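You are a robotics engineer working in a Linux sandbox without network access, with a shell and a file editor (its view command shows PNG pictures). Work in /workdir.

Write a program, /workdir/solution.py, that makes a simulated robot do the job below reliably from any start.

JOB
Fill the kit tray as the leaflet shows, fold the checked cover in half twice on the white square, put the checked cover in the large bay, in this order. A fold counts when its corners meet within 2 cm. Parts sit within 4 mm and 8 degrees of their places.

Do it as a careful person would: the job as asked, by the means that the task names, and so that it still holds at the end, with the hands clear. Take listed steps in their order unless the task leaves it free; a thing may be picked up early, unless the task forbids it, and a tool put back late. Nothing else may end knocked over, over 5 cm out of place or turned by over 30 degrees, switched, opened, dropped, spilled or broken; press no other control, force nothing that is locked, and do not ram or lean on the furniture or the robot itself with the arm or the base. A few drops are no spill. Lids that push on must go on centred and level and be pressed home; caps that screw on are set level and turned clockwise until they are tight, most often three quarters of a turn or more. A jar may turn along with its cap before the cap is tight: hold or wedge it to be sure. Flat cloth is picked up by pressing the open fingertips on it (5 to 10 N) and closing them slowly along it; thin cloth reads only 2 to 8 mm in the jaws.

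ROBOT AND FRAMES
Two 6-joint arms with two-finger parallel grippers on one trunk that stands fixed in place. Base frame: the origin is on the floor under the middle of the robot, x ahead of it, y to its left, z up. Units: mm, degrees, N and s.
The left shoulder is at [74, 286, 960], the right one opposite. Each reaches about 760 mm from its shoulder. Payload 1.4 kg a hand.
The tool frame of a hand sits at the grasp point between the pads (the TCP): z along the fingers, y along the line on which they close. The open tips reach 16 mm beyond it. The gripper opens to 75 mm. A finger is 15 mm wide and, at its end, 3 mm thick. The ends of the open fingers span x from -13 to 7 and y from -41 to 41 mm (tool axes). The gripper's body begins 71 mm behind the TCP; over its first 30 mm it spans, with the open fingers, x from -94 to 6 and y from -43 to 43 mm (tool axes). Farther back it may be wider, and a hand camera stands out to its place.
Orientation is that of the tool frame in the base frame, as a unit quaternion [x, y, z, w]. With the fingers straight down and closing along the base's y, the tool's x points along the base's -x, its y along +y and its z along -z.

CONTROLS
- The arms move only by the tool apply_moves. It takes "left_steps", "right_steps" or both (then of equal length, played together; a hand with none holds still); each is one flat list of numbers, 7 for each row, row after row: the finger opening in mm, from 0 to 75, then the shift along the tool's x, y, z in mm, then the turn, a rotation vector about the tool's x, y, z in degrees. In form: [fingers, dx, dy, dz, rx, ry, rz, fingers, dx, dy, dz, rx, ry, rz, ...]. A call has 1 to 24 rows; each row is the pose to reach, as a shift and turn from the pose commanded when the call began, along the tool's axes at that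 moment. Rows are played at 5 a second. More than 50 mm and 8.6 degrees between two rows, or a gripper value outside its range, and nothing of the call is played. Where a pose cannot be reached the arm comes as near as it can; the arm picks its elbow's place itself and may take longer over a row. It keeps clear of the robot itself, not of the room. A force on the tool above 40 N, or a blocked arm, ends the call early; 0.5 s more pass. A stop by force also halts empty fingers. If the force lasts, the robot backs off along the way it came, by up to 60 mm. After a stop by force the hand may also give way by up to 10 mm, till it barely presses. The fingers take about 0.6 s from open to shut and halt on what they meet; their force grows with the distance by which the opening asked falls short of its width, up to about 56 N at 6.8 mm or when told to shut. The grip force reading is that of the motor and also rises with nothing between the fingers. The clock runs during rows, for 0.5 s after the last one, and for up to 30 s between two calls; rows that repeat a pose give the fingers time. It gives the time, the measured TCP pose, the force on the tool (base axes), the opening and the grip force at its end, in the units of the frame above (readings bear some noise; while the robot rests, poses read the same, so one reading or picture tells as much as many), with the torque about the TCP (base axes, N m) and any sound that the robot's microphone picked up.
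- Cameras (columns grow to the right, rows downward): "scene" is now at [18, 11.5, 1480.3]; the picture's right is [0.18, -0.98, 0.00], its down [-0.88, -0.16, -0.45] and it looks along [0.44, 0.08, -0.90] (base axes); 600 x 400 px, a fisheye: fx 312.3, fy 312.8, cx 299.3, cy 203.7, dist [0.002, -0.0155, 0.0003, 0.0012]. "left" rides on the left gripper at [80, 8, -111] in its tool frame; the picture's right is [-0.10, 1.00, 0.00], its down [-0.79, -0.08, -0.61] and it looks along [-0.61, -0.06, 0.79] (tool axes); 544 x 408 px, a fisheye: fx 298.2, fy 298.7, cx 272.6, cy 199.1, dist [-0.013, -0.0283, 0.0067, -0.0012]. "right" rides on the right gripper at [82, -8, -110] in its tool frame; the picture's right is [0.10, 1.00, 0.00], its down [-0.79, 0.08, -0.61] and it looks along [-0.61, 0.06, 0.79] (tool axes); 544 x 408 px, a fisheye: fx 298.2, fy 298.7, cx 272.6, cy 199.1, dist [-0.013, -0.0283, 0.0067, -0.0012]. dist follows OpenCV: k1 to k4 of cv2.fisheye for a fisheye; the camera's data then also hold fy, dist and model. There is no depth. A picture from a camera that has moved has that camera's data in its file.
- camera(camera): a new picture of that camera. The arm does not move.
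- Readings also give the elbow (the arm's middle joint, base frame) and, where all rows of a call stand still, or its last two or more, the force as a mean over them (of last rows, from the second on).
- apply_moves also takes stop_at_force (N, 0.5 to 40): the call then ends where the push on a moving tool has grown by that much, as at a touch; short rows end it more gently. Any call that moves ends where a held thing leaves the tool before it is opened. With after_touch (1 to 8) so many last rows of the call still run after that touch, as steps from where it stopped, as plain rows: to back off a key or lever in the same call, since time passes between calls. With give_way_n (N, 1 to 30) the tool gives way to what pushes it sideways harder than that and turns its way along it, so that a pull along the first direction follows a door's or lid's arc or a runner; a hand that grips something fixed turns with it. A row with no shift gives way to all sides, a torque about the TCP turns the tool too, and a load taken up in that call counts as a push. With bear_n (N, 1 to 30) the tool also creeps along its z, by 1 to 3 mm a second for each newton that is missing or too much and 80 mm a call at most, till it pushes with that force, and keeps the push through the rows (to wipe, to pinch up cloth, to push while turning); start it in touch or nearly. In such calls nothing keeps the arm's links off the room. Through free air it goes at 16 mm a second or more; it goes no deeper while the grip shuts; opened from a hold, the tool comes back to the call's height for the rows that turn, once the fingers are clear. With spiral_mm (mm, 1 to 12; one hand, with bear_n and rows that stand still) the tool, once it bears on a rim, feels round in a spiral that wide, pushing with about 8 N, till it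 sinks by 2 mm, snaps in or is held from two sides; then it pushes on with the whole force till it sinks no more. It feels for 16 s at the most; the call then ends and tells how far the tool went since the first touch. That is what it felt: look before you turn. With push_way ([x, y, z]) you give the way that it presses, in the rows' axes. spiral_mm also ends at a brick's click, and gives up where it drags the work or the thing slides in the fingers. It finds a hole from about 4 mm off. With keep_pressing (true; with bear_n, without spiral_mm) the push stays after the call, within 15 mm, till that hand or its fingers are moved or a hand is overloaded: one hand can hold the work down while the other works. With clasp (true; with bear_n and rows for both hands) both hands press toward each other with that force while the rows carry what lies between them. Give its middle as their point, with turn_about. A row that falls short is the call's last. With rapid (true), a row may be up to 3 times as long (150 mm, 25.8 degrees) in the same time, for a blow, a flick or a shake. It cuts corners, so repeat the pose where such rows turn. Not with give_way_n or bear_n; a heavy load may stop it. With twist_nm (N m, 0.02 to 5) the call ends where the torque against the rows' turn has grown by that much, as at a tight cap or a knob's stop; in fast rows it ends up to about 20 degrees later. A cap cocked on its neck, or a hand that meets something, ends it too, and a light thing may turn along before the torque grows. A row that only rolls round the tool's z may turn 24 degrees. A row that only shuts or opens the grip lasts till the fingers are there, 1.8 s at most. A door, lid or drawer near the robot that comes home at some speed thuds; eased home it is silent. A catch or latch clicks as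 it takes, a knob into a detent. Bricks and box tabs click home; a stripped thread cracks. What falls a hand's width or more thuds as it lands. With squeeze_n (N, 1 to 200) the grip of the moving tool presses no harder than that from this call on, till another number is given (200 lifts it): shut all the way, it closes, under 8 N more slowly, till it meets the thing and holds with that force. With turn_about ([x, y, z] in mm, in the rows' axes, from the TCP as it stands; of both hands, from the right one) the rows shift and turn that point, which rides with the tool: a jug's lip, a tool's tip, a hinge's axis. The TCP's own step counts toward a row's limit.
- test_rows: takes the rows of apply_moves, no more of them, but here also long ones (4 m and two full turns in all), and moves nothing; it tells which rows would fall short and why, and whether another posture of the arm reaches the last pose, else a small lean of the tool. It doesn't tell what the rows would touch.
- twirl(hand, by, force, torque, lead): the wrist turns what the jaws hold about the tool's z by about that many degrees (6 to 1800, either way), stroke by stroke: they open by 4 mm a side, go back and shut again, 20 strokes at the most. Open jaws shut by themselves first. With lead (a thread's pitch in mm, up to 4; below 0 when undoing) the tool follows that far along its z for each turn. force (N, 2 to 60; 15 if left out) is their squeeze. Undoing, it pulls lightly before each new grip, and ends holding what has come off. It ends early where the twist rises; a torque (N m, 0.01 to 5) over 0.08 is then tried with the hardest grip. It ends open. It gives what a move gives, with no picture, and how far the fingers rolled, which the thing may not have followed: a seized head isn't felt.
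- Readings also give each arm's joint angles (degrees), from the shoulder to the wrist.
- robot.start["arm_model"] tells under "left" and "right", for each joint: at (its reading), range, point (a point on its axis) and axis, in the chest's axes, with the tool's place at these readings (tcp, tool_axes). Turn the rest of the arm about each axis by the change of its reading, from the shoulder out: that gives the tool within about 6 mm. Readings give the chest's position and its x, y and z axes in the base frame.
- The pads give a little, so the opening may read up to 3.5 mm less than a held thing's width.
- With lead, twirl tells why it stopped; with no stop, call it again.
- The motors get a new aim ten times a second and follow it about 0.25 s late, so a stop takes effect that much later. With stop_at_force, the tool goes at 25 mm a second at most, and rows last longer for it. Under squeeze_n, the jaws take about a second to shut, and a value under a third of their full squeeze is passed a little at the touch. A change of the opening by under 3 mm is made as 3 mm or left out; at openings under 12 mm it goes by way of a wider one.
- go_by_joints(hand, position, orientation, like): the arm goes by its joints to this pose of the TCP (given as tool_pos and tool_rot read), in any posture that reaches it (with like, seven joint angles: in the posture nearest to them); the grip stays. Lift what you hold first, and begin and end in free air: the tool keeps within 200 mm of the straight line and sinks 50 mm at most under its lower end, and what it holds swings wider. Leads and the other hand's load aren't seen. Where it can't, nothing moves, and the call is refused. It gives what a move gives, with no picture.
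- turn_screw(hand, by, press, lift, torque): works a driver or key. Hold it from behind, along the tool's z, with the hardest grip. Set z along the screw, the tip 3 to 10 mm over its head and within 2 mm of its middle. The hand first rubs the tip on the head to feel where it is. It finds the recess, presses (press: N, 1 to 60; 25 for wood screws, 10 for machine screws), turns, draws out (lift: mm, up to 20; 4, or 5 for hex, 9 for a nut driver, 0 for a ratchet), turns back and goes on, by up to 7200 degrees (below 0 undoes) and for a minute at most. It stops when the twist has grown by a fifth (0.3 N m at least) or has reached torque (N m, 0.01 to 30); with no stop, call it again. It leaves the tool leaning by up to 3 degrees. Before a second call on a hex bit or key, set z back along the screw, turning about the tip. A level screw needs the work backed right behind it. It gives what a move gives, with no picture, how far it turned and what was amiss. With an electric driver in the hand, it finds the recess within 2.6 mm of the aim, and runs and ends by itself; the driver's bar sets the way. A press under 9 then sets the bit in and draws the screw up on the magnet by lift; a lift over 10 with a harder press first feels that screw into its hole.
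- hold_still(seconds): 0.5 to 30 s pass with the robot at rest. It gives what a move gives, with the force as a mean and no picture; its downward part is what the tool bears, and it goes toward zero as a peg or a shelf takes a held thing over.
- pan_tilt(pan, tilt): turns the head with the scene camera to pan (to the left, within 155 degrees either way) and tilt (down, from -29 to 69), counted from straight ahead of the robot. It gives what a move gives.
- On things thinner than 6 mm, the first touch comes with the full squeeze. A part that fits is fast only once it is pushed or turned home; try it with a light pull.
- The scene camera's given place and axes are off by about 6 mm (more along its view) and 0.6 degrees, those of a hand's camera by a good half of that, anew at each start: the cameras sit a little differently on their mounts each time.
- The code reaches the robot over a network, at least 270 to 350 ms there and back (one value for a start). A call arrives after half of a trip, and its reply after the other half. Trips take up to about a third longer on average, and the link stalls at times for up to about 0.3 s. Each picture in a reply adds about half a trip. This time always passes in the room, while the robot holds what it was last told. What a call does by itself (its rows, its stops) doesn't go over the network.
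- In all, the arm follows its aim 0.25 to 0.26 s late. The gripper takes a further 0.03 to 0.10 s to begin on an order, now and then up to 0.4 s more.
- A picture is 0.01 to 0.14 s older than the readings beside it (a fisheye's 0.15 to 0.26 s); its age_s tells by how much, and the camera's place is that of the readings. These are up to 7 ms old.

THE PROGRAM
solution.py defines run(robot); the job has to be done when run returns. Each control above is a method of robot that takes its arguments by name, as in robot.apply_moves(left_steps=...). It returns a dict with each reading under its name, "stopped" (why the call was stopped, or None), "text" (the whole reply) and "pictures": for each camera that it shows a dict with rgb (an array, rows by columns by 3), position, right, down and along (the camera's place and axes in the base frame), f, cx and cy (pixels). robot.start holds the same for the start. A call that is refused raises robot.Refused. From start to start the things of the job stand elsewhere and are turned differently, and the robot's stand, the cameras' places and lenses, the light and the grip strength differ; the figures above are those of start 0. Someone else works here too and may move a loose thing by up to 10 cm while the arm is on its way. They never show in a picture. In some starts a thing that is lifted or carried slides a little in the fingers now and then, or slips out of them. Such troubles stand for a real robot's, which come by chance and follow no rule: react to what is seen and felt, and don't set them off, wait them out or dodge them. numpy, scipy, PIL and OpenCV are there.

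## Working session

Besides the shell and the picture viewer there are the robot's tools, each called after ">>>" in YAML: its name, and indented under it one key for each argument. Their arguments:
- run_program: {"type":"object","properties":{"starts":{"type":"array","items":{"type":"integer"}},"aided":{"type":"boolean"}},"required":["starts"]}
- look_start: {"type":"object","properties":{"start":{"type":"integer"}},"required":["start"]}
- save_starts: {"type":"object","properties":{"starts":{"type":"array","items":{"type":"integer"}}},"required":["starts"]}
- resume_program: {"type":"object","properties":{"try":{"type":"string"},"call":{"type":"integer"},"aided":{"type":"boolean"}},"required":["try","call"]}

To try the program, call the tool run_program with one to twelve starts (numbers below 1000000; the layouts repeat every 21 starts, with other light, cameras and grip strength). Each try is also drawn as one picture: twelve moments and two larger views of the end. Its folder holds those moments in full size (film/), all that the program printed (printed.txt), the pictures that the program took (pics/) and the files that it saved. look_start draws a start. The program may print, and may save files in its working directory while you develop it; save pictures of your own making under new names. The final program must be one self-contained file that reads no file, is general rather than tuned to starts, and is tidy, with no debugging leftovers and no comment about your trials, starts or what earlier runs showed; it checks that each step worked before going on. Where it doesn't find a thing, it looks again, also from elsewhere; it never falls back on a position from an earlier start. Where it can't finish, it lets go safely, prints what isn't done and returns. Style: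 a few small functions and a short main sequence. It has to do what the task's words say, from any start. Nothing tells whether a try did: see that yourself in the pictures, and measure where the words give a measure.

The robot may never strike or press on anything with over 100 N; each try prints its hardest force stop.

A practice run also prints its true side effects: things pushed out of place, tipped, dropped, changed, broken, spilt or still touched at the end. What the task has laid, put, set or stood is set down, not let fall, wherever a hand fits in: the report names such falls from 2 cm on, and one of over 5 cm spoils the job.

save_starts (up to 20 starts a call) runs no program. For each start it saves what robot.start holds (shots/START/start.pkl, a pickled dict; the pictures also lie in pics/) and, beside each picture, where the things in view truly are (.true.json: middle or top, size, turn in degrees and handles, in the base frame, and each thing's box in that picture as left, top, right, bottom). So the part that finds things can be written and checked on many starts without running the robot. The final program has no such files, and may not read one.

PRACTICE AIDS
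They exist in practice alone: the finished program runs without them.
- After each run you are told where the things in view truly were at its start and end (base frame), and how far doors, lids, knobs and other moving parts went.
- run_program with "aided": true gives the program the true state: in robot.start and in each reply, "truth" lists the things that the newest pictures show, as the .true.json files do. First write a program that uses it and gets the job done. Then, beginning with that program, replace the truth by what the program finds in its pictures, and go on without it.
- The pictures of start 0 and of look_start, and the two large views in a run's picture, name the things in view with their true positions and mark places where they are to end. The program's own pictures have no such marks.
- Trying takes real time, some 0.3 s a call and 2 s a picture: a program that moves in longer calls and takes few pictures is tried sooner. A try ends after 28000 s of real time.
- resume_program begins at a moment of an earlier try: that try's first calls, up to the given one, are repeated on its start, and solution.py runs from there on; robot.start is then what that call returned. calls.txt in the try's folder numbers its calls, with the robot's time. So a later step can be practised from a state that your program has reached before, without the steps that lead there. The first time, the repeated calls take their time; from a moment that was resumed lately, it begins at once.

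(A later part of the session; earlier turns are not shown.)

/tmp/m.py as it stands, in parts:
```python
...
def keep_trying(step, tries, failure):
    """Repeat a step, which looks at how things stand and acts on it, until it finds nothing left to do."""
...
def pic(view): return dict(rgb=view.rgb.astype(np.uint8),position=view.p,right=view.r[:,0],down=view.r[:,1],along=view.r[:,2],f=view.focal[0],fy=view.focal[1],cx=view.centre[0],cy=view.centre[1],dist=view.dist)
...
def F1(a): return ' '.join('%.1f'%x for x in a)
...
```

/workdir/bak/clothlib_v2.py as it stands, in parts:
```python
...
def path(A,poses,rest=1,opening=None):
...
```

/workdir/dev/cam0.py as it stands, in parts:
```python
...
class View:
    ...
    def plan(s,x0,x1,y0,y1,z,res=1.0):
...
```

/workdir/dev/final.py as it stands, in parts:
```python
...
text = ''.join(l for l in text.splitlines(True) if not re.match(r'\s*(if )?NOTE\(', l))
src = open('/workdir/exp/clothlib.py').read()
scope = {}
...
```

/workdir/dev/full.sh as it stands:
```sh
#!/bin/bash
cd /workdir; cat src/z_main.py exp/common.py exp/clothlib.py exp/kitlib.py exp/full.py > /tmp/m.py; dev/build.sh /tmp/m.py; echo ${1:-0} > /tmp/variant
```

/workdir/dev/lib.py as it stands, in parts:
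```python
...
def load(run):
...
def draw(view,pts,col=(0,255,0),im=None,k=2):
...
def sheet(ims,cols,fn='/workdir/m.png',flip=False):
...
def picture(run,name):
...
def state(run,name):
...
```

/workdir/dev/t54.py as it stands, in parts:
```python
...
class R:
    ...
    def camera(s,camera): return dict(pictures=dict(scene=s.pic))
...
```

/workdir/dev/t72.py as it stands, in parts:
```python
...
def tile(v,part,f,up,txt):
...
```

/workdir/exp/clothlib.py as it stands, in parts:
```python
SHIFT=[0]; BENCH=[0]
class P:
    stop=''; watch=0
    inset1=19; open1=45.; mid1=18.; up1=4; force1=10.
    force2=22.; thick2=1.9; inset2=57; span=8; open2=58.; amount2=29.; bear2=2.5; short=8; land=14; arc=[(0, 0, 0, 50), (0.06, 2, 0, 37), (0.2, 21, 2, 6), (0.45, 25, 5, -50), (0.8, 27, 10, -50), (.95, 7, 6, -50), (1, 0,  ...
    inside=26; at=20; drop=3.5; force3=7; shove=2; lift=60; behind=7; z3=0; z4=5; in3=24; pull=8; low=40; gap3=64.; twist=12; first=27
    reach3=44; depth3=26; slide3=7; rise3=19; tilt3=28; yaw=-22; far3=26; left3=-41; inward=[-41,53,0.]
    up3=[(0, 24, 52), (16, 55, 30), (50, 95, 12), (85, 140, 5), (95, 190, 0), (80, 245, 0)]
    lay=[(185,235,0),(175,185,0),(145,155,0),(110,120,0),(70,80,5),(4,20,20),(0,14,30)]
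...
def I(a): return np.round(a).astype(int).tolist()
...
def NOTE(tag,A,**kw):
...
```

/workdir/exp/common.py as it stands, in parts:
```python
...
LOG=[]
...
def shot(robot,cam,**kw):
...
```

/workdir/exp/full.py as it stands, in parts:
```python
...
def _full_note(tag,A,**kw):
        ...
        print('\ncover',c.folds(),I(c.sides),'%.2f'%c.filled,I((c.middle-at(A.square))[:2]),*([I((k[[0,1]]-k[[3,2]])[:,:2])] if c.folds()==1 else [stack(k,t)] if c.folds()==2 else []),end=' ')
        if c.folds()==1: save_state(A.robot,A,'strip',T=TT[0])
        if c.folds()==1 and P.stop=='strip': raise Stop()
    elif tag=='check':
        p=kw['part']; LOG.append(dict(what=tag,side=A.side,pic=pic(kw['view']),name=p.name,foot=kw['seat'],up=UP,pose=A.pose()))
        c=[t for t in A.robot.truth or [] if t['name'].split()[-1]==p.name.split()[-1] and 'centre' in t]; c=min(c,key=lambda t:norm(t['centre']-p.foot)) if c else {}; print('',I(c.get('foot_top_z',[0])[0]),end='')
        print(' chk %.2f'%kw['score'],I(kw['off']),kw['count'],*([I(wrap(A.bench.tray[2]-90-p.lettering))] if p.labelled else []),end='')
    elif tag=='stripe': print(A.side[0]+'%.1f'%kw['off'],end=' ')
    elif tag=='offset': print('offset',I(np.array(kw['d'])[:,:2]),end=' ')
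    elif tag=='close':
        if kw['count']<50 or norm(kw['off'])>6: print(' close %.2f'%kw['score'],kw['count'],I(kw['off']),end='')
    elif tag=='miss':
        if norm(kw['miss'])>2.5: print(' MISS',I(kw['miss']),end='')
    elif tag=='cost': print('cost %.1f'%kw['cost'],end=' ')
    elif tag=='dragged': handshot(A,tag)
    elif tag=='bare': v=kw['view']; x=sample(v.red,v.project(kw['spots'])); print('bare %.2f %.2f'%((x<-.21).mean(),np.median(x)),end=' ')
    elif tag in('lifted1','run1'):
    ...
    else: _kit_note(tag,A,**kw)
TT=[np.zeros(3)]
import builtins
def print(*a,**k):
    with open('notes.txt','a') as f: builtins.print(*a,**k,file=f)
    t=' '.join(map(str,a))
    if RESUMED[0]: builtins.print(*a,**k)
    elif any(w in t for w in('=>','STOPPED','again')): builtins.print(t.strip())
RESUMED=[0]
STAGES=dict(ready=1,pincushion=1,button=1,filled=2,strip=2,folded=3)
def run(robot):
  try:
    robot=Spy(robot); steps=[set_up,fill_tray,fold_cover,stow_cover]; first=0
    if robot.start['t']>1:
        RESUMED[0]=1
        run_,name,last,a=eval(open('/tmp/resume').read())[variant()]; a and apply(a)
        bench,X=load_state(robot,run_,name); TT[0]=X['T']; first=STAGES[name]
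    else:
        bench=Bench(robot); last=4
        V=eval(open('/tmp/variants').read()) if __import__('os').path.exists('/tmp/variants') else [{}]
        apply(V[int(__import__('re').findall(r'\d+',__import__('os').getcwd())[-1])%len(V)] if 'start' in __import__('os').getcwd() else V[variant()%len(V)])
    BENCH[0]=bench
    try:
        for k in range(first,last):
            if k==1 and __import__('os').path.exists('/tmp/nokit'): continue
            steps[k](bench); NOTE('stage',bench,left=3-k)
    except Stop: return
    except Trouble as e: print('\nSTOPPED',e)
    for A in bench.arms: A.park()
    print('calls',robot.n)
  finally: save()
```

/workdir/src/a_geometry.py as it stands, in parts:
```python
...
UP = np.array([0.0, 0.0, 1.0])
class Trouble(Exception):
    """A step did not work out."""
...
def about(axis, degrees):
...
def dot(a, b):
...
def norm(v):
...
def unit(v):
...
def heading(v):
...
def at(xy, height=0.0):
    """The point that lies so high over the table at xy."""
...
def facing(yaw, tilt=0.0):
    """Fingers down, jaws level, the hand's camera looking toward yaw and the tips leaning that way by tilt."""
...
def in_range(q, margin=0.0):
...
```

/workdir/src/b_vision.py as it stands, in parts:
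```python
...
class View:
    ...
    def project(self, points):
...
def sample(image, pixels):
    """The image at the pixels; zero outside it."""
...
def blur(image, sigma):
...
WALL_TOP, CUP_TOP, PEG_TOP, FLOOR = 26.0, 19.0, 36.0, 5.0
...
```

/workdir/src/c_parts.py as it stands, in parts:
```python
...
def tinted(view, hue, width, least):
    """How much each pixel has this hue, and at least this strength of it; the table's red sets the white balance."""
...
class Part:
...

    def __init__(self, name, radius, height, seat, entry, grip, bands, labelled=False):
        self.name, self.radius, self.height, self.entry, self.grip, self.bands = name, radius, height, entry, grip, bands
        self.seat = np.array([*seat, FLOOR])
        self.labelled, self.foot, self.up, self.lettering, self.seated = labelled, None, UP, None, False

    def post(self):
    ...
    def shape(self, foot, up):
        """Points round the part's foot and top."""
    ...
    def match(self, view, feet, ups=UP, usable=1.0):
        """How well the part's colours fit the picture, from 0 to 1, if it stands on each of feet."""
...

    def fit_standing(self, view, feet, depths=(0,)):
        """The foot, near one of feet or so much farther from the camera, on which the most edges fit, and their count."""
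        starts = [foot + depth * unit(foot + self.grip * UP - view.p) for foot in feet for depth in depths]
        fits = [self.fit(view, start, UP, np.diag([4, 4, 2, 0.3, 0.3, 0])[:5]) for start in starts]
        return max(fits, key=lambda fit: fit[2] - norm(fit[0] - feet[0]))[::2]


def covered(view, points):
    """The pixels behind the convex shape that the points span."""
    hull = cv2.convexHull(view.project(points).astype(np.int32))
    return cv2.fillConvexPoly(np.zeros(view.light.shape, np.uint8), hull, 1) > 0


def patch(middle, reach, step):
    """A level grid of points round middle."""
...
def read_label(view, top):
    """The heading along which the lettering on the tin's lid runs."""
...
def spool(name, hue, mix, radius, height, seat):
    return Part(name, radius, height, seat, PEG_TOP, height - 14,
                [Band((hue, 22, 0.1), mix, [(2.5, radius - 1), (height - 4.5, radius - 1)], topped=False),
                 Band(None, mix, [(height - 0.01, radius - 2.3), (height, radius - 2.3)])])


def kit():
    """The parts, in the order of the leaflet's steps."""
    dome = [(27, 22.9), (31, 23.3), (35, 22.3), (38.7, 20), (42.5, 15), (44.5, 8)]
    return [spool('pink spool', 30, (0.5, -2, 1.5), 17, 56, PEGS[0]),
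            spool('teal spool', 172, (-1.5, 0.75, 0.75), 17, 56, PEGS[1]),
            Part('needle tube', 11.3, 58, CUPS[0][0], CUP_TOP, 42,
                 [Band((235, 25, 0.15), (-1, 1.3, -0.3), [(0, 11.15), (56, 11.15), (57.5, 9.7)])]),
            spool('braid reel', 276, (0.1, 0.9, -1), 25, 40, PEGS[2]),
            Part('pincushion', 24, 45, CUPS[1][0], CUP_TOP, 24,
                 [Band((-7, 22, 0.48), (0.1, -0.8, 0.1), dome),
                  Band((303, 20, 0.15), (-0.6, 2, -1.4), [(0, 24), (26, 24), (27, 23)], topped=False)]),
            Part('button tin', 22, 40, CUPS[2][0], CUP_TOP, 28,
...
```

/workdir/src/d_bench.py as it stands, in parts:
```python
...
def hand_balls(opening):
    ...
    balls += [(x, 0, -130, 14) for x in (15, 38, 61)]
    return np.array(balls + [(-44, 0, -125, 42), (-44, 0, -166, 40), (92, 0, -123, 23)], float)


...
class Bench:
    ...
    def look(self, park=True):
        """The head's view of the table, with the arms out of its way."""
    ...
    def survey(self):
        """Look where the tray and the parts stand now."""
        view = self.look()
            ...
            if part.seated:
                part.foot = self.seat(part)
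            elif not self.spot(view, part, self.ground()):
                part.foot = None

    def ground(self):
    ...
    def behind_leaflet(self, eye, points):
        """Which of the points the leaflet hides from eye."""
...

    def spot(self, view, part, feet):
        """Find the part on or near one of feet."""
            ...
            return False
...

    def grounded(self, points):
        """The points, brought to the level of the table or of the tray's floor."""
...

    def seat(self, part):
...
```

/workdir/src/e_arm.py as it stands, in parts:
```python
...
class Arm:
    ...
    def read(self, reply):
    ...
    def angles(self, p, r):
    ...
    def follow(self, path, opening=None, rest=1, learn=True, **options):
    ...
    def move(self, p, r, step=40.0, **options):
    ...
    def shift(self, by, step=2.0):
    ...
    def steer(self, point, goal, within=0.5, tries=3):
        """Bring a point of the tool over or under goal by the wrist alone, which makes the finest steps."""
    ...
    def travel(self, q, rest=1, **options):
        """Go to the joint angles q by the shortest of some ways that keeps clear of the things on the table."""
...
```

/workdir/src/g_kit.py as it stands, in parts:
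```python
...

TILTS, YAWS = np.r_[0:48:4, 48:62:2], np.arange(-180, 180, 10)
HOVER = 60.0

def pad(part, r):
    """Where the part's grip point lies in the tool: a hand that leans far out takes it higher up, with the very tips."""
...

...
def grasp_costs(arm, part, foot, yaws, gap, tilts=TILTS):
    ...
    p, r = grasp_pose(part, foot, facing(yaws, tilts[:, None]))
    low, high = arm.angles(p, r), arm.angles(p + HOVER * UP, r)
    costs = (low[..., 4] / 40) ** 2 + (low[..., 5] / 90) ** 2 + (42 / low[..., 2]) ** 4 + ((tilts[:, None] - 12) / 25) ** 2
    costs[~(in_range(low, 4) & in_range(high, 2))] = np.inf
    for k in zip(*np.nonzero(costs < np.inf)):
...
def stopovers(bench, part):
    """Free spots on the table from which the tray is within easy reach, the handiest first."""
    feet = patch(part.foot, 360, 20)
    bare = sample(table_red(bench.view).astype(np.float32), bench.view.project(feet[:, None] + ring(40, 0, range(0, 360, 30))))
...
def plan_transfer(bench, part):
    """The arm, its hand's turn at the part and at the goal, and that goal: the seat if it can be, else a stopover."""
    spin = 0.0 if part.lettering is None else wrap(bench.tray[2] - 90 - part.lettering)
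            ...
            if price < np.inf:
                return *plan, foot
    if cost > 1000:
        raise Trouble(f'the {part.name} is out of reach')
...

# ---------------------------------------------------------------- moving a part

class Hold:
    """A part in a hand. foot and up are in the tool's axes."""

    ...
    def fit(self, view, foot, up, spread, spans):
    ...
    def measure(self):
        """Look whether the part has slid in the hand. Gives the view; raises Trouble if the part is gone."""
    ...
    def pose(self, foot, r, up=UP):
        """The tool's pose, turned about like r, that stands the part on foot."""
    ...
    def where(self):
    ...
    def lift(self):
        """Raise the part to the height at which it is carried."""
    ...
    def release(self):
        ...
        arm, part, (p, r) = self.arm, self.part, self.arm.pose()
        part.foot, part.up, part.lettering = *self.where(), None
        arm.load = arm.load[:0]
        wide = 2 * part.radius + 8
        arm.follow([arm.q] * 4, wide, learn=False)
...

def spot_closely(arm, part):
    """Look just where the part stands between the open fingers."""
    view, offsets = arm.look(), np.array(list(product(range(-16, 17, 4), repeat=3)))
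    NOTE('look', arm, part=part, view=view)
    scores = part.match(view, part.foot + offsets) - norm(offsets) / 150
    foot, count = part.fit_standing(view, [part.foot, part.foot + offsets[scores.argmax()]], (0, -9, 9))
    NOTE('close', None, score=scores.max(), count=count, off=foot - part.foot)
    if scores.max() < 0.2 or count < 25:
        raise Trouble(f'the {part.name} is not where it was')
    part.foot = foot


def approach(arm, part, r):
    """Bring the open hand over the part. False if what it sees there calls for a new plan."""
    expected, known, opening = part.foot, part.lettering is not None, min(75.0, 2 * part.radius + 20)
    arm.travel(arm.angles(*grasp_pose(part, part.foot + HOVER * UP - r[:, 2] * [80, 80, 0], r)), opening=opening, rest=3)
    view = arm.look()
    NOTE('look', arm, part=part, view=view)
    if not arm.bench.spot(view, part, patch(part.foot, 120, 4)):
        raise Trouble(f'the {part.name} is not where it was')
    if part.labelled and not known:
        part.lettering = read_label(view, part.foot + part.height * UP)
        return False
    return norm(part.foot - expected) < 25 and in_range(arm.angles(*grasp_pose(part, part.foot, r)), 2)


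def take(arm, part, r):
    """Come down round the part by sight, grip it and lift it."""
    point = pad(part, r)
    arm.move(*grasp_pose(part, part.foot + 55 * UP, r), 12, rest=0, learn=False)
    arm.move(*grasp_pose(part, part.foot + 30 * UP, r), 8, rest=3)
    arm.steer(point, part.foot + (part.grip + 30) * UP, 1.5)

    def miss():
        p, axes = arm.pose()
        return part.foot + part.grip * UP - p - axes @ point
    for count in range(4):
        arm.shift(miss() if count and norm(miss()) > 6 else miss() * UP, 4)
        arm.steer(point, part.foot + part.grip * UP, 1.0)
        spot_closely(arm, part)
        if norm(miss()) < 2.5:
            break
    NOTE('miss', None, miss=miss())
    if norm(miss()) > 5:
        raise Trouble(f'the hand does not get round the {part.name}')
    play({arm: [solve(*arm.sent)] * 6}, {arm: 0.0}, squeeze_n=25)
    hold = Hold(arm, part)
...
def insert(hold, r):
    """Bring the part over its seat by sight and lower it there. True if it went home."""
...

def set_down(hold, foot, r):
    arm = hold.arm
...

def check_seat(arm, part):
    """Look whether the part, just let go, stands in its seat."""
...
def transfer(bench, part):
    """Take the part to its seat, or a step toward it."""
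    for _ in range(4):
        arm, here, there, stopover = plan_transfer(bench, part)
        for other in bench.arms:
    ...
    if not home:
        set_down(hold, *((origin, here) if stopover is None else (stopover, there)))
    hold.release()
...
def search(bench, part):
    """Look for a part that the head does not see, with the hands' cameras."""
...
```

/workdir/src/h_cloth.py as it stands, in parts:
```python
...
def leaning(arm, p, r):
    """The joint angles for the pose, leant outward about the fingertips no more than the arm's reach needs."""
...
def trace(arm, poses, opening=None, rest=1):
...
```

View /workdir/m.png

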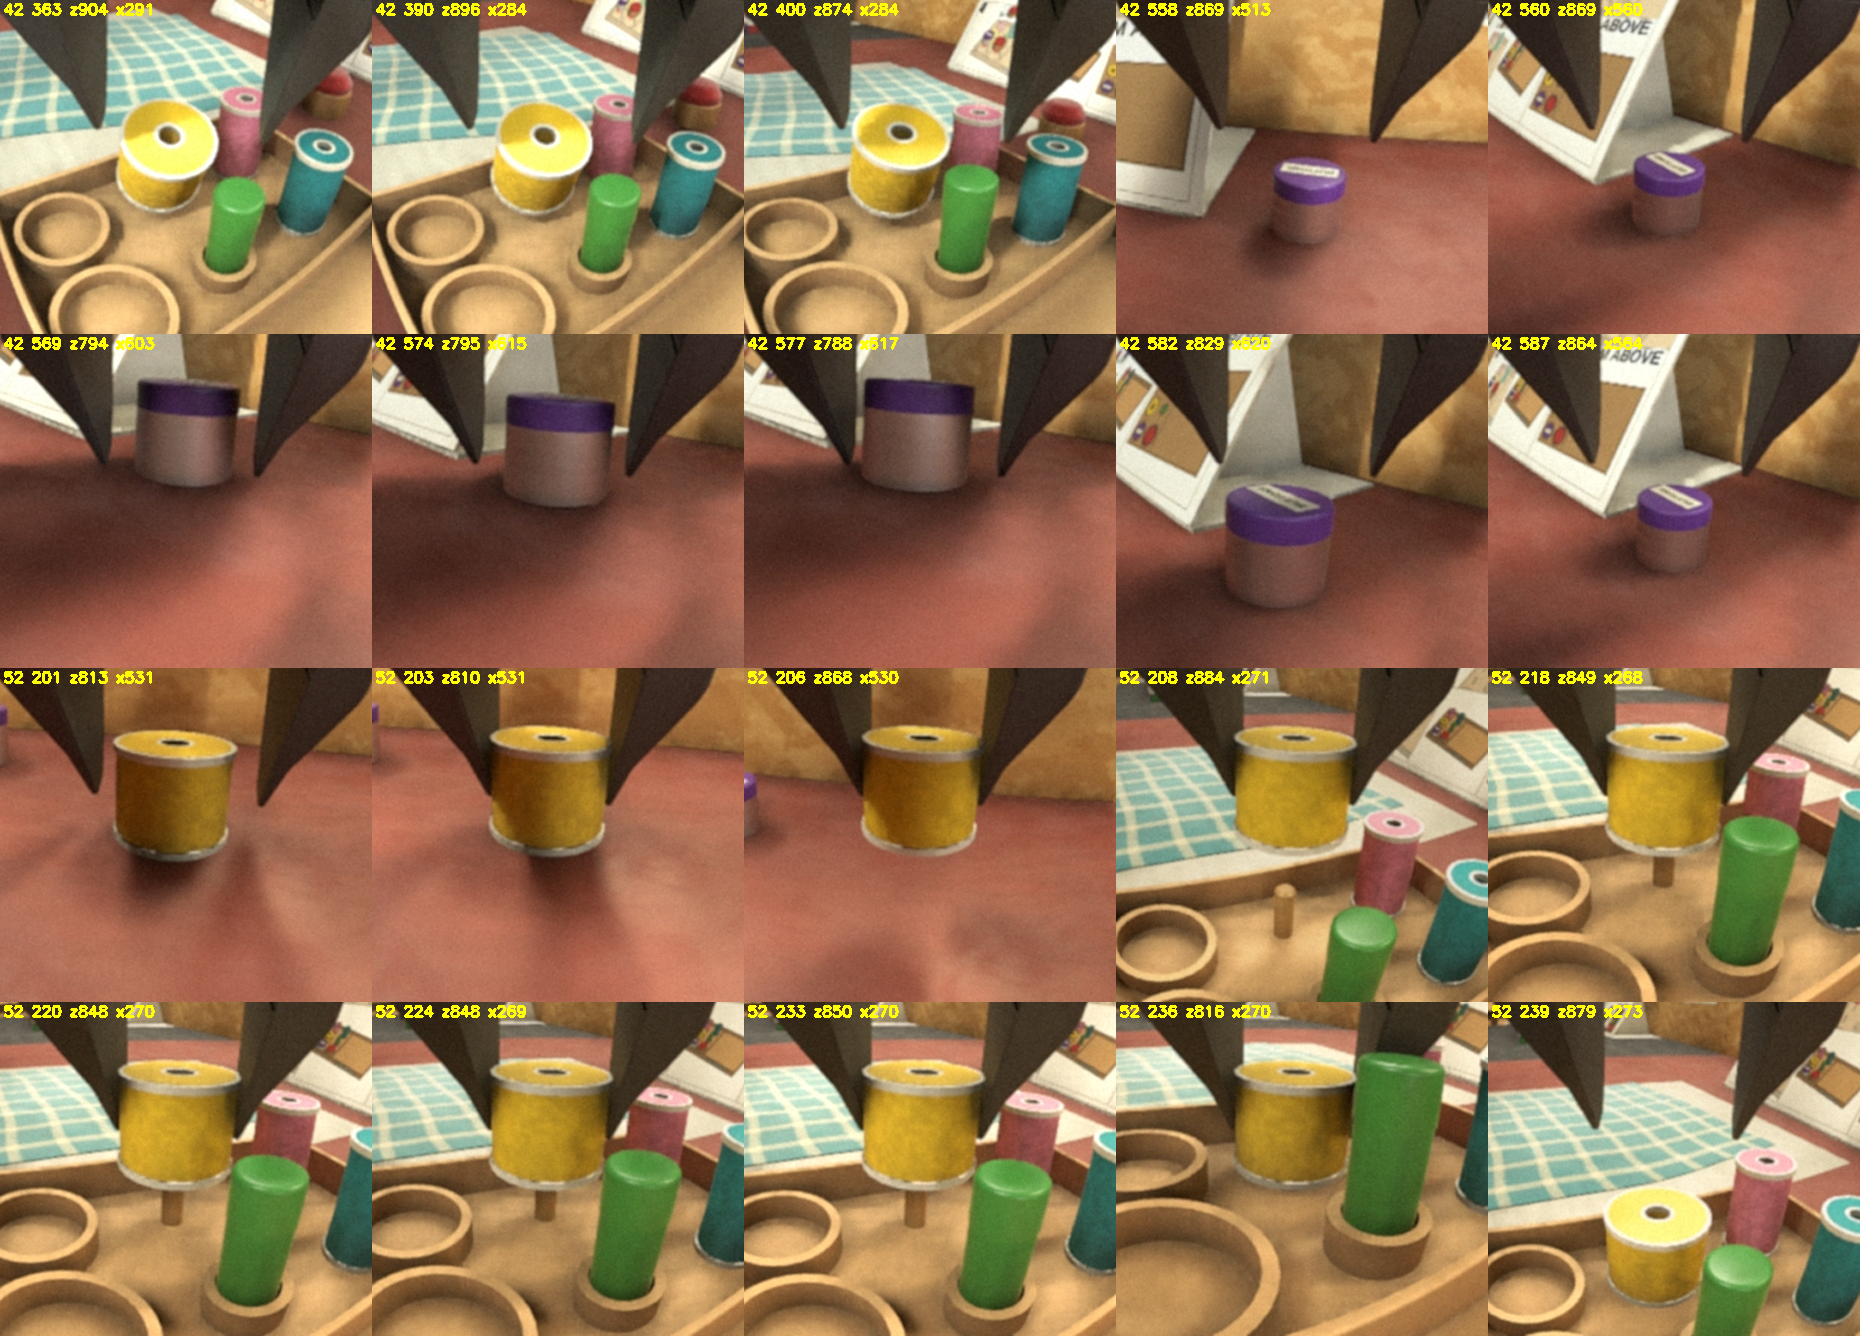

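```bash
cd /workdir; python3 - <<'E'
def sub(s,a,b):
    assert s.count(a)==1,(a,s.count(a)); return s.replace(a,b)
s=open('src/c_parts.py').read()
s=sub(s,"""        self.labelled, self.foot, self.up, self.lettering, self.seated = labelled, None, UP, None, False
""","""        self.labelled, self.lettering = labelled, None
        self.foot, self.up, self.seated, self.fallen = None, UP, False, False
""")
a=s.index("    def fit_standing"); b=s.index("\n\ndef covered")
s=s[:a]+'''    def fit_resting(self, view, feet, up, depths):
        """The best fit of the part, standing or lying, near one of feet or so much farther from the camera."""
        starts = [foot + depth * unit(foot + self.grip * up - view.p) for foot in feet for depth in depths]
        fits = [self.fit(view, start, up, np.diag([4, 4, 2, 0.3, 0.3, 6 * lying(up)])) for start in starts]
        foot, leant, count = max(fits, key=lambda fit: fit[2] - norm(fit[0] - feet[0]))
        return foot, unit(leant * [1, 1, 0]) if lying(up) else UP, count

    def sideways(self, view, ground, usable):
        """Feet and ups of the part as it might lie on its side where the ground shows most of its colour."""
        middles, ups = ground + self.radius * UP, about(2, np.arange(0, 360, 10))[..., 0]
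        likeness = sample(blur(tinted(view, *self.bands[0].tint) * usable, 3), view.project(middles[None]))[0]
        middles = middles[likeness.argsort()[-250:]]
        return (middles[:, None] - self.height / 2 * ups).reshape(-1, 3), np.tile(ups, (len(middles), 1))


def lying(up):
    return up[2] < 0.5
'''+s[b:]
open('src/c_parts.py','w').write(s)

s=open('src/d_bench.py').read()
s=sub(s,"(92, 0, -123, 23)","(90, 0, -121, 21)")
a=s.index("    def spot("); b=s.index("    def grounded")
s=s[:a]+'''    def spot(self, view, part, ground):
        """Find the part on or near one of the points of ground; one that has fallen may lie on its side."""
        usable = ~covered(view, self.cover) if 'teal' in part.name else 1.0

        def best(feet, ups=UP):
            scores = part.match(view, feet, ups, usable)
            return scores.max(), feet[scores.argmax()], np.broadcast_to(ups, feet.shape)[scores.argmax()]
        ground = self.grounded(ground)
        ground = ground[~self.behind_leaflet(view.p, ground + part.height / 2 * UP)]
        if not len(ground):
            return False
        found = [best(patch(best(ground)[1], 6, 1.5))]
        if part.fallen:
            found.append(best(*part.sideways(view, ground, usable)))
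        NOTE('spot', None, part=part, score=max(x[0] for x in found), found=found)
        fits = []
        for score, foot, up in found:
            if score > 0.3 and norm(foot - view.p) < 400:
                step = 4 / max(0.28, unit(view.p - foot - part.grip * up)[2])
                foot, up, count = part.fit_resting(view, [foot], up, step * np.arange(-2, 3))
                fits.append((score + count / 150, foot, up))
            elif score > 0.3:
                fits.append((score, foot, up))
        if not fits:
            return False
        NOTE('fits', None, fits=fits, view=view, part=part)
        _, foot, part.up = max(fits, key=lambda fit: fit[0])
        if part.foot is None or norm(foot - part.foot) > 12:
            part.lettering = None
        part.foot = foot
        return True

'''+s[b:]
s=sub(s,"part.foot = self.seat(part)\n","part.foot, part.up = self.seat(part), UP\n")
open('src/d_bench.py','w').write(s)

s=open('src/g_kit.py').read()
s=sub(s,"np.r_[0:48:4, 48:62:2]","np.r_[0:48:4, 48:64:2]")
a=s.index("def pad("); b=s.index("    low, high = ")
s=s[:a]+'''def pad(part, r, up):
    """Where the part's grip point lies in the tool: a hand that leans far out takes it higher up, with the very tips."""
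    tilt = np.degrees(np.arccos(np.minimum(-(up @ r)[..., 2:], 1)))
    higher = np.maximum(0, np.interp(tilt, (54, 60), (24, 35)) - part.grip)
    ahead = 10 if lying(up) else np.interp(tilt, (49, 60, 62), (7, 14, 18))
    return np.array([-1.5, 0, 0]) + ahead * UP - higher * (up @ r)


def grasp_pose(part, foot, r, up):
    return foot + part.grip * up - dot(r, pad(part, r, up)[..., None, :]), r


def grasp_costs(arm, part, foot, yaws, gap, tilts=TILTS, up=UP):
    """How awkward it is to hold the part on foot, by tilt and yaw; endless where the arm cannot."""
    p, r = grasp_pose(part, foot, facing(yaws, tilts[:, None]), up)
'''+s[b:]
s=sub(s,"    costs[~(in_range(low, 4)","    costs[tilts > 60] += 20\n    costs[~(in_range(low, 4)")
s=sub(s,"feet = patch(part.foot, 360, 20)","feet = patch(at(part.foot), 360, 20)")
s=sub(s,'''"""The arm, its hand's turn at the part and at the goal, and that goal: the seat if it can be, else a stopover."""''','''"""The arm, its hand's turn at the part and at the goal, and the stopover (foot, up) if the goal is not the seat."""''')
s=sub(s,"return *plan, foot\n","return *plan, (foot, UP)\n")
s=sub(s,'''

# ---------------------------------------------------------------- moving a part
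''','''

def plan_raising(bench, part):
    """The like for a part on its side. A hand that can lean back at it stands it up; any other lays it in the open."""
    ends, tilts = [(part.foot, part.up)], np.array([-32, -16, 0, 16, 32, 44])
    if part.entry == PEG_TOP or 'tube' in part.name:
        ends.append((part.foot + part.height * part.up, -part.up))
    picks = [(cost + 30 * (tilt > -32), arm, tilt, foot, up) for arm, (foot, up) in product(bench.arms, ends)
             for tilt, (cost,) in zip(tilts, grasp_costs(arm, part, foot, [heading(up)], 16, tilts, up))]
    cost, arm, tilt, part.foot, part.up = min(picks, key=lambda pick: pick[0])
    NOTE('plan', None, part=part, cost=cost, plan=(arm, facing(heading(part.up), tilt), facing(heading(part.up), tilt)))
    for foot in stopovers(bench, part)[:200 * (cost < np.inf)]:
        yaw, lean, up = heading(foot - arm.base), tilt + 90, UP
        if tilt > -32:
            lean, up = tilt, about(2, yaw)[:, 0]
            foot = foot + part.radius * UP - part.height / 2 * up
        if all(grasp_costs(arm, part, foot, [yaw], 16, np.array([angle]), up) < 12 for angle in {lean, lean if up[2] else -32}):
            return arm, facing(heading(part.up), tilt), facing(yaw, lean), (foot, up)
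    raise Trouble(f'the fallen {part.name} is out of reach')


# ---------------------------------------------------------------- moving a part
''')
s=sub(s,"        part.foot = None\n","        part.foot, part.fallen = None, True\n")
s=sub(s,"        part.foot, part.up, part.lettering = *self.where(), None\n","        part.foot, part.up, part.lettering = *self.where(), None\n        part.fallen = lying(part.up)\n")
s=sub(s,'''def spot_closely(arm, part):
    """Look just where the part stands between the open fingers."""''','''def spot_closely(arm, part):
    """Just where the part's foot is, as seen between the open fingers."""''')
s=sub(s,"part.match(view, part.foot + offsets) -","part.match(view, part.foot + offsets, part.up) -")
s=sub(s,"foot, count = part.fit_standing(view, [part.foot, part.foot + offsets[scores.argmax()]], (0, -9, 9))","foot, _, count = part.fit_resting(view, [part.foot, part.foot + offsets[scores.argmax()]], part.up, (0, -9, 9))")
s=sub(s,"""        raise Trouble(f'the {part.name} is not where it was')
    part.foot = foot
""","""        raise Trouble(f'the {part.name} is not where it was')
    return foot
""")
a=s.index("def approach("); b=s.index("    NOTE('miss'")
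s=s[:a]+'''def approach(arm, part, r):
    """Bring the open hand over the part. False if what it sees there calls for a new plan."""
    foot, up, known, opening = part.foot, part.up, part.lettering is not None, min(75.0, 2 * part.radius + 20)
    arm.travel(arm.angles(*grasp_pose(part, foot + HOVER * UP - r[:, 2] * [80, 80, 0], r, up)), opening=opening, rest=3)
    view = arm.look()
    NOTE('look', arm, part=part, view=view)
    if not arm.bench.spot(view, part, patch(foot, 120, 4)):
        part.fallen = True
        raise Trouble(f'the {part.name} is not where it was')
    if part.labelled and not known and not lying(part.up):
        part.lettering = read_label(view, part.foot + part.height * UP)
        return False
    if part.up @ up < 0 and part.reversible:
        part.foot, part.up = part.foot + part.height * part.up, -part.up
    return norm(part.foot - foot) < 25 and part.up @ up > 0.99 and in_range(arm.angles(*grasp_pose(part, part.foot, r, up)), 2)


def take(arm, part, r):
    """Come down round the part by sight, grip it and lift it."""
    point, grip = pad(part, r, part.up), part.grip * part.up
    arm.move(*grasp_pose(part, part.foot + 55 * UP, r, part.up), 12, rest=0, learn=False)
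    arm.move(*grasp_pose(part, part.foot + 30 * UP, r, part.up), 8, rest=3)
    arm.steer(point, part.foot + grip + 30 * UP, 1.5)

    def miss():
        p, axes = arm.pose()
        return part.foot + grip - p - axes @ point
    for count, weight in enumerate((1, 1, 0.5, 0.3)):
        arm.shift(miss() if count and norm(miss()) > 6 else miss() * UP, 4)
        arm.steer(point, part.foot + grip, 1.0)
        part.foot = part.foot + weight * (spot_closely(arm, part) - part.foot)
        if norm(miss()) < 2.5:
            break
'''+s[b:]
s=sub(s,"    if part.entry == PEG_TOP or 'tube' in part.name:","    if part.reversible:")
a=s.index("def set_down("); b=s.index("def check_seat")
s=s[:a]+'''def set_down(hold, r, foot, up):
    arm = hold.arm
    hold.lift()
    arm.travel(leaning(arm, *hold.pose(foot + HOVER * UP, r, up)), rest=3)
    hold.measure()
    arm.move(*hold.pose(foot + 10 * UP, r, up), 8, rest=3)
    arm.shift((foot - 2 * UP - hold.where()[0]) * UP)


'''+s[b:]
s=sub(s,"arm, here, there, stopover = plan_transfer(bench, part)","arm, here, there, stopover = (plan_raising if lying(part.up) else plan_transfer)(bench, part)")
s=sub(s,"set_down(hold, *((origin, here) if stopover is None else (stopover, there)))","set_down(hold, *((there, *stopover) if stopover else (here, origin, UP)))")
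open('src/g_kit.py','w').write(s)
s=open('src/c_parts.py').read()
s=sub(s,"bands, labelled=False):","bands, labelled=False, reversible=False):")
s=sub(s,"self.labelled, self.lettering = labelled, None","self.labelled, self.reversible, self.lettering = labelled, reversible, None")
s=sub(s,"(height, radius - 2.3)])])","(height, radius - 2.3)])], reversible=True)")
s=sub(s,"(57.5, 9.7)])]),","(57.5, 9.7)])], reversible=True),")
open('src/c_parts.py','w').write(s)

s=open('exp/full.py').read()
s=sub(s,"            if k==1 and __import__('os').path.exists('/tmp/nokit'): continue\n","""            if k==1 and __import__('os').path.exists('/tmp/nokit'):
                if P.topple: topple_test(bench,P.topple)
                continue
""")
s=sub(s,"TT=[np.zeros(3)]\n","""TT=[np.zeros(3)]
def topple_test(bench,name):
    bench.survey(); part=[p for p in bench.parts if p.name==name][0]
    try:
        if part.foot is None: search(bench,part)
        if P.topple2:
            for _ in range(4):
                arm,here,there,stop=plan_transfer(bench,part)
                if approach(arm,part,here): break
            hold=take(arm,part,here)
            if P.topple2>0:
                spot=stopovers(bench,type('X',(),dict(foot=hold.where()[0],)))[0]
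                r=facing(heading(spot-arm.base)+P.yawt,0)
                arm.travel(leaning(arm,*hold.pose(spot+HOVER*UP,r)),rest=2)
                up=about(2,heading(spot-arm.base)+P.yawt)@about(1,38)@UP
                arm.move(*hold.pose(spot+(part.radius*.62+3)*UP,r,up),10,rest=3)
            arm.load=arm.load[:0]; arm.follow([arm.q]*4,75.,learn=False); p,r=arm.pose(); trace(arm,[(p+h*UP,r) for h in(10,30,60)])
            print('\\nDROPPED')
        def step(_):
            bench.survey(); shot(bench.robot,'scene',what='survey')
            print('\\nsurvey',None if part.foot is None else I(part.foot),F1(part.up),[(t['name'],I(np.array(t['centre'])+SHIFT[0])) for t in LOG[-1]['truth'] if t['name'].split()[-1]==name.split()[-1] and 'centre' in t],end=' ')
            if part.seated: return True
            if part.foot is None: search(bench,part)
            transfer(bench,part)
        keep_trying(step,7,'not seated'); print('\\n=> seated',name)
    except Trouble as e: print('\\nSTOPPED topple',e)
""")
s=sub(s,"    elif tag=='offset':","""    elif tag=='fits':
        if kw['part'].fallen: print(' fits',[('%.2f'%f[0],I(f[1]),I(heading(f[2]))) for f in kw['fits']],end=''); LOG.append(dict(what='fits',side='any',pic=pic(kw['view']),fits=kw['fits'],name=kw['part'].name))
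    elif tag=='offset':""")
open('exp/full.py','w').write(s)
s=open('exp/clothlib.py').read()
s=sub(s,"stop=''; watch=0","stop=''; watch=0; topple=''; topple2=1; yawt=0")
open('exp/clothlib.py','w').write(s)
E
grep -n "fit_standing\|grasp_pose(\|pad(part" src/*.py | cut -c1-170; grep -n "def facing" -A6 src/a_geometry.py;  grep -n "def about" -A12 src/a_geometry.py; grep -n "def fit_outline" -A32 src/b_vision.py; grep -n "^def heading" -A4 src/*.py; grep -n "^def shot" -A6 exp/common.py; ls runs/161_start51/pics | tail -40 | grep png | tr '\n' ' '
```

```text
src/g_kit.py:9:def pad(part, r, up):
src/g_kit.py:17:def grasp_pose(part, foot, r, up):
src/g_kit.py:18:    return foot + part.grip * up - dot(r, pad(part, r, up)[..., None, :]), r
src/g_kit.py:23:    p, r = grasp_pose(part, foot, facing(yaws, tilts[:, None]), up)
src/g_kit.py:127:        arm.load = np.pad(part.shape(self.foot, self.up), ((0, 0), (0, 1)))
src/g_kit.py:173:    arm.travel(arm.angles(*grasp_pose(part, foot + HOVER * UP - r[:, 2] * [80, 80, 0], r, up)), opening=opening, rest=3)
src/g_kit.py:184:    return norm(part.foot - foot) < 25 and part.up @ up > 0.99 and in_range(arm.angles(*grasp_pose(part, part.foot, r, up)), 2)
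src/g_kit.py:189:    point, grip = pad(part, r, part.up), part.grip * part.up
src/g_kit.py:190:    arm.move(*grasp_pose(part, part.foot + 55 * UP, r, part.up), 12, rest=0, learn=False)
src/g_kit.py:191:    arm.move(*grasp_pose(part, part.foot + 30 * UP, r, part.up), 8, rest=3)
70:def facing(yaw, tilt=0.0):
71-    """Fingers down, jaws level, the hand's camera looking toward yaw and the tips leaning that way by tilt."""
72-    return about(2, yaw) @ about(1, -tilt) @ DOWN
73-
74-
75-# ---------------------------------------------------------------- kinematics
76-
34:def about(axis, degrees):
35-    c, s = np.cos(np.radians(degrees)), np.sin(np.radians(degrees))
36-    i, j = (axis + 1) % 3, (axis + 2) % 3
37-    m = np.zeros(np.shape(c) + (3, 3))
38-    m[..., axis, axis], m[..., i, i], m[..., i, j], m[..., j, i], m[..., j, j] = 1, c, -s, s, c
39-    return m
40-
41-
42-def dot(a, b):
43-    return (a * b).sum(-1)
44-
45-
46-def norm(v):
134:def fit_outline(view, shades, model, spread, spans, usable):
135-    """Fit the numbers of model, zero to within spread, to the edges. Gives them and each sample's fit and sight.
136-
137-    shades holds images, each with the count of samples that show in it."""
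138-    x = np.zeros(len(spread))
139-    usable = usable.astype(np.float32)
140-    for span in spans:
141-        targets, across, found, visible = edge_points(view, shades, model(x), span, usable)
142-
143-        def misses(y):
144-            return ((view.pixels(model(y)[:, 0]) - targets) * across).sum(1)
145-        slopes = np.stack([(misses(x + 0.01 * e) - misses(x)) / 0.01 for e in np.eye(len(x))], 1)
146-        for _ in range(4):
147-            miss = misses(x)
148-            weights = found / (1 + (miss / (0.25 * span)) ** 2) / span ** 2
149-            prior = 1 / np.array(spread, float) ** 2
150-            x = x - np.linalg.solve(slopes.T @ (slopes * weights[:, None]) + np.diag(prior),
151-                                    slopes.T @ (weights * miss) + prior * x)
152-    return x, found & (abs(misses(x)) < 0.8), visible
153-
154-
155-def brightness(view):
156-    light = view.soft[..., 1] ** 1.5
157-    return light / (1.5 * blur(light, 12) + 10)
158-
159-
160-# ---------------------------------------------------------------- the tray
161-
162-TRAY_HALF = np.array([100.0, 163.0])
163-WALL_TOP, CUP_TOP, PEG_TOP, FLOOR = 26.0, 19.0, 36.0, 5.0
164-WALLS = [((-98, -161), (-98, 161)), ((98, -161), (98, 161)), ((-98, -161), (98, -161)), ((-98, 161), (98, 161)),
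165-         ((-98, 31), (98, 31))]
166-CUPS = [((0, 66), 13.8), ((-64, 66), 27.1), ((-64, 128), 24.95)]
src/a_geometry.py:54:def heading(v):
src/a_geometry.py-55-    return np.degrees(np.arctan2(v[..., 1], v[..., 0]))
src/a_geometry.py-56-
src/a_geometry.py-57-
src/a_geometry.py-58-def wrap(degrees):
7:def shot(robot,cam,**kw):
8-    r=robot.camera(camera=cam); LOG.append(dict(side=cam,pic=r['pictures'][cam],truth=r.get('truth'),**kw)); return r
9-def tlist(r,name): return [t for t in r.get('truth') or [] if t['name']==name]
10-def setup(robot,sides=('right','left'),true_frame=False):
11-    bench=Bench(robot); arms={s:Arm(robot,s,bench) for s in ('left','right')}
12-    for A in arms.values(): A.reset_aim(); A.park()
13-    robot.pan_tilt(pan=0,tilt=60); robot.hold_still(seconds=1)
180_right.png 183_right.png 187_scene.png 189_right.png 191_right.png 200_right.png 203_right.png 207_scene.png 209_right.png 211_right.png 222_right.png 224_right.png 228_scene.png 230_right.png 232_right.png 237_right.png 241_scene.png 243_right.png 245_right.png 254_right.png 
```

```bash
cd /workdir; cat runs/161_start51/printed.txt | head -5; python3 - <<'E'
import sys; sys.path.insert(0,'/workdir/dev')
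from lib import *
b=state('162_start51','ready')
class R:
    def __init__(s,p): s.p=p
    def camera(s,camera): return dict(pictures=dict(scene=s.p))
ims=[]
for n in('187','207','241'):
    b.robot=R(picture('161_start51',n+'_scene')); arms=b.arms; b.arms=[]
    for p in b.parts: p.fallen=True
    def NOTE(tag,A,**k):
        if tag=='spot': print('  ',k['part'].name,[(round(float(f[0]),2),np.round(f[1]).tolist(),round(heading(f[2]))) for f in k['found']])
    t=time.time(); b.survey(); b.arms=arms; print(n,time.time()-t)
    im=None
    for p in b.parts:
        if p.foot is not None: im=draw(b.view,b.view.project(p.shape(p.foot,p.up)),im=im)
    ims.append(im[100:700,500:1150])
    part=b.parts[2]
    if part.foot is not None and lying(part.up):
        t=time.time()
        try: x=plan_raising(b,part); print(x[0].side,[np.round([np.degrees(np.arccos(-r[2,2])),heading(r[:,1])-90]) for r in x[1:3]],x[3],time.time()-t)
        except Trouble as e: print(e)
sheet(ims,3)
E
```

```text
Looking again: the needle tube is not in the hand.
Looking again: the needle tube is not where it was.
Looking again: the needle tube is not where it was.
Looking again: the needle tube is not where it was.
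Stopped: the needle tube is not where it was. Not done: fill the tray, fold the cover, lay the cover in the bay.
187 4.122302055358887
the fallen needle tube is out of reach
207 3.0284321308135986
the fallen needle tube is out of reach
241 2.761747121810913
the fallen needle tube is out of reach
```

View /workdir/m.png

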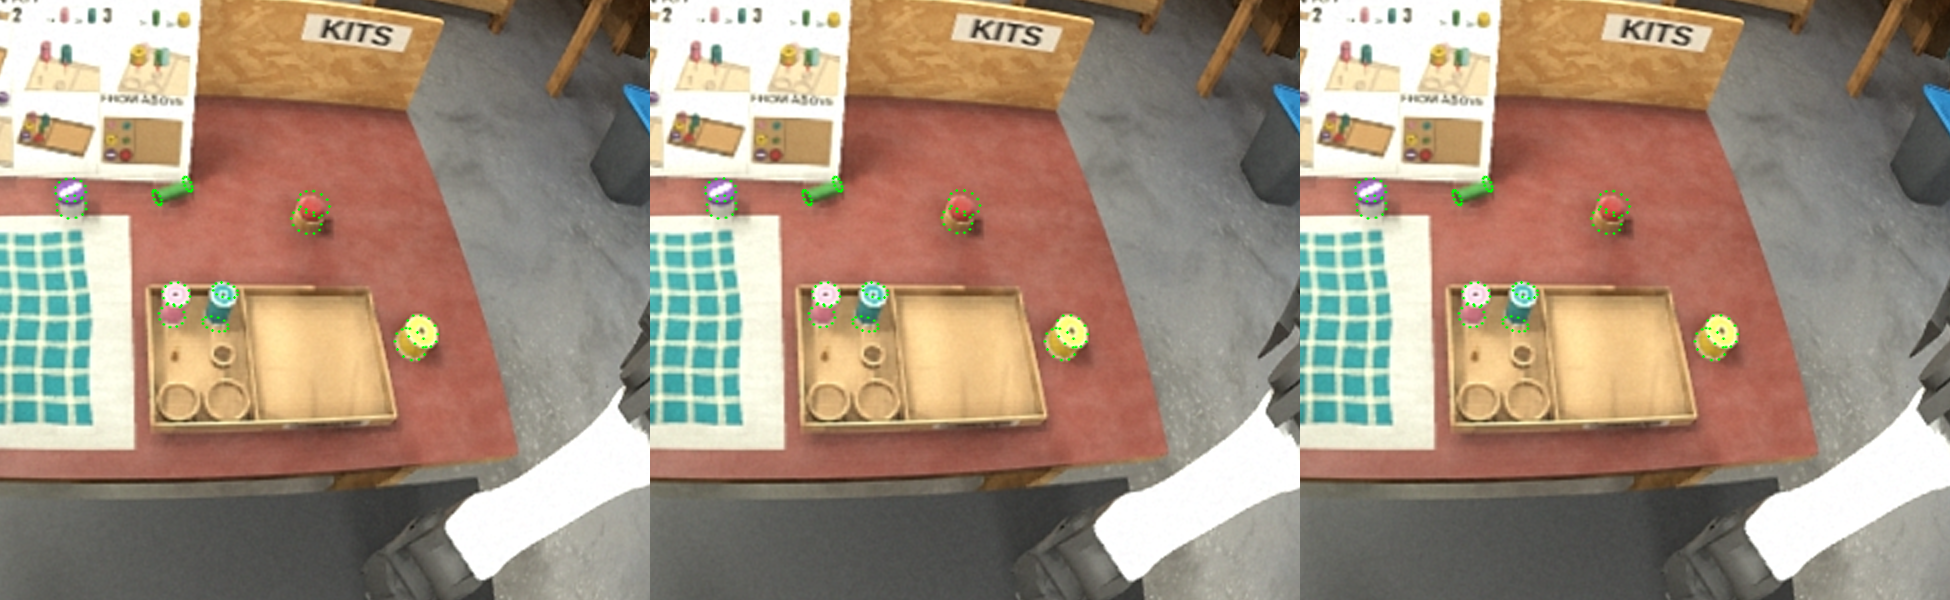

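```bash
cd /workdir; cat > /tmp/variants <<'E'
[{**[dict(), dict(behind=0,z3=2,z4=7)][k%2], **{18:dict(topple='pincushion',topple2=0),3:dict(topple='needle tube'),7:dict(topple='pink spool',yawt=70),8:dict(topple='teal spool',yawt=-30),13:dict(topple='needle tube',yawt=-80)}.get(k,{})} for k in range(21)]
E
dev/full.sh; python3 -c "import ast;ast.parse(open('solution.py').read())"
```

```text
2188 solution.py
```

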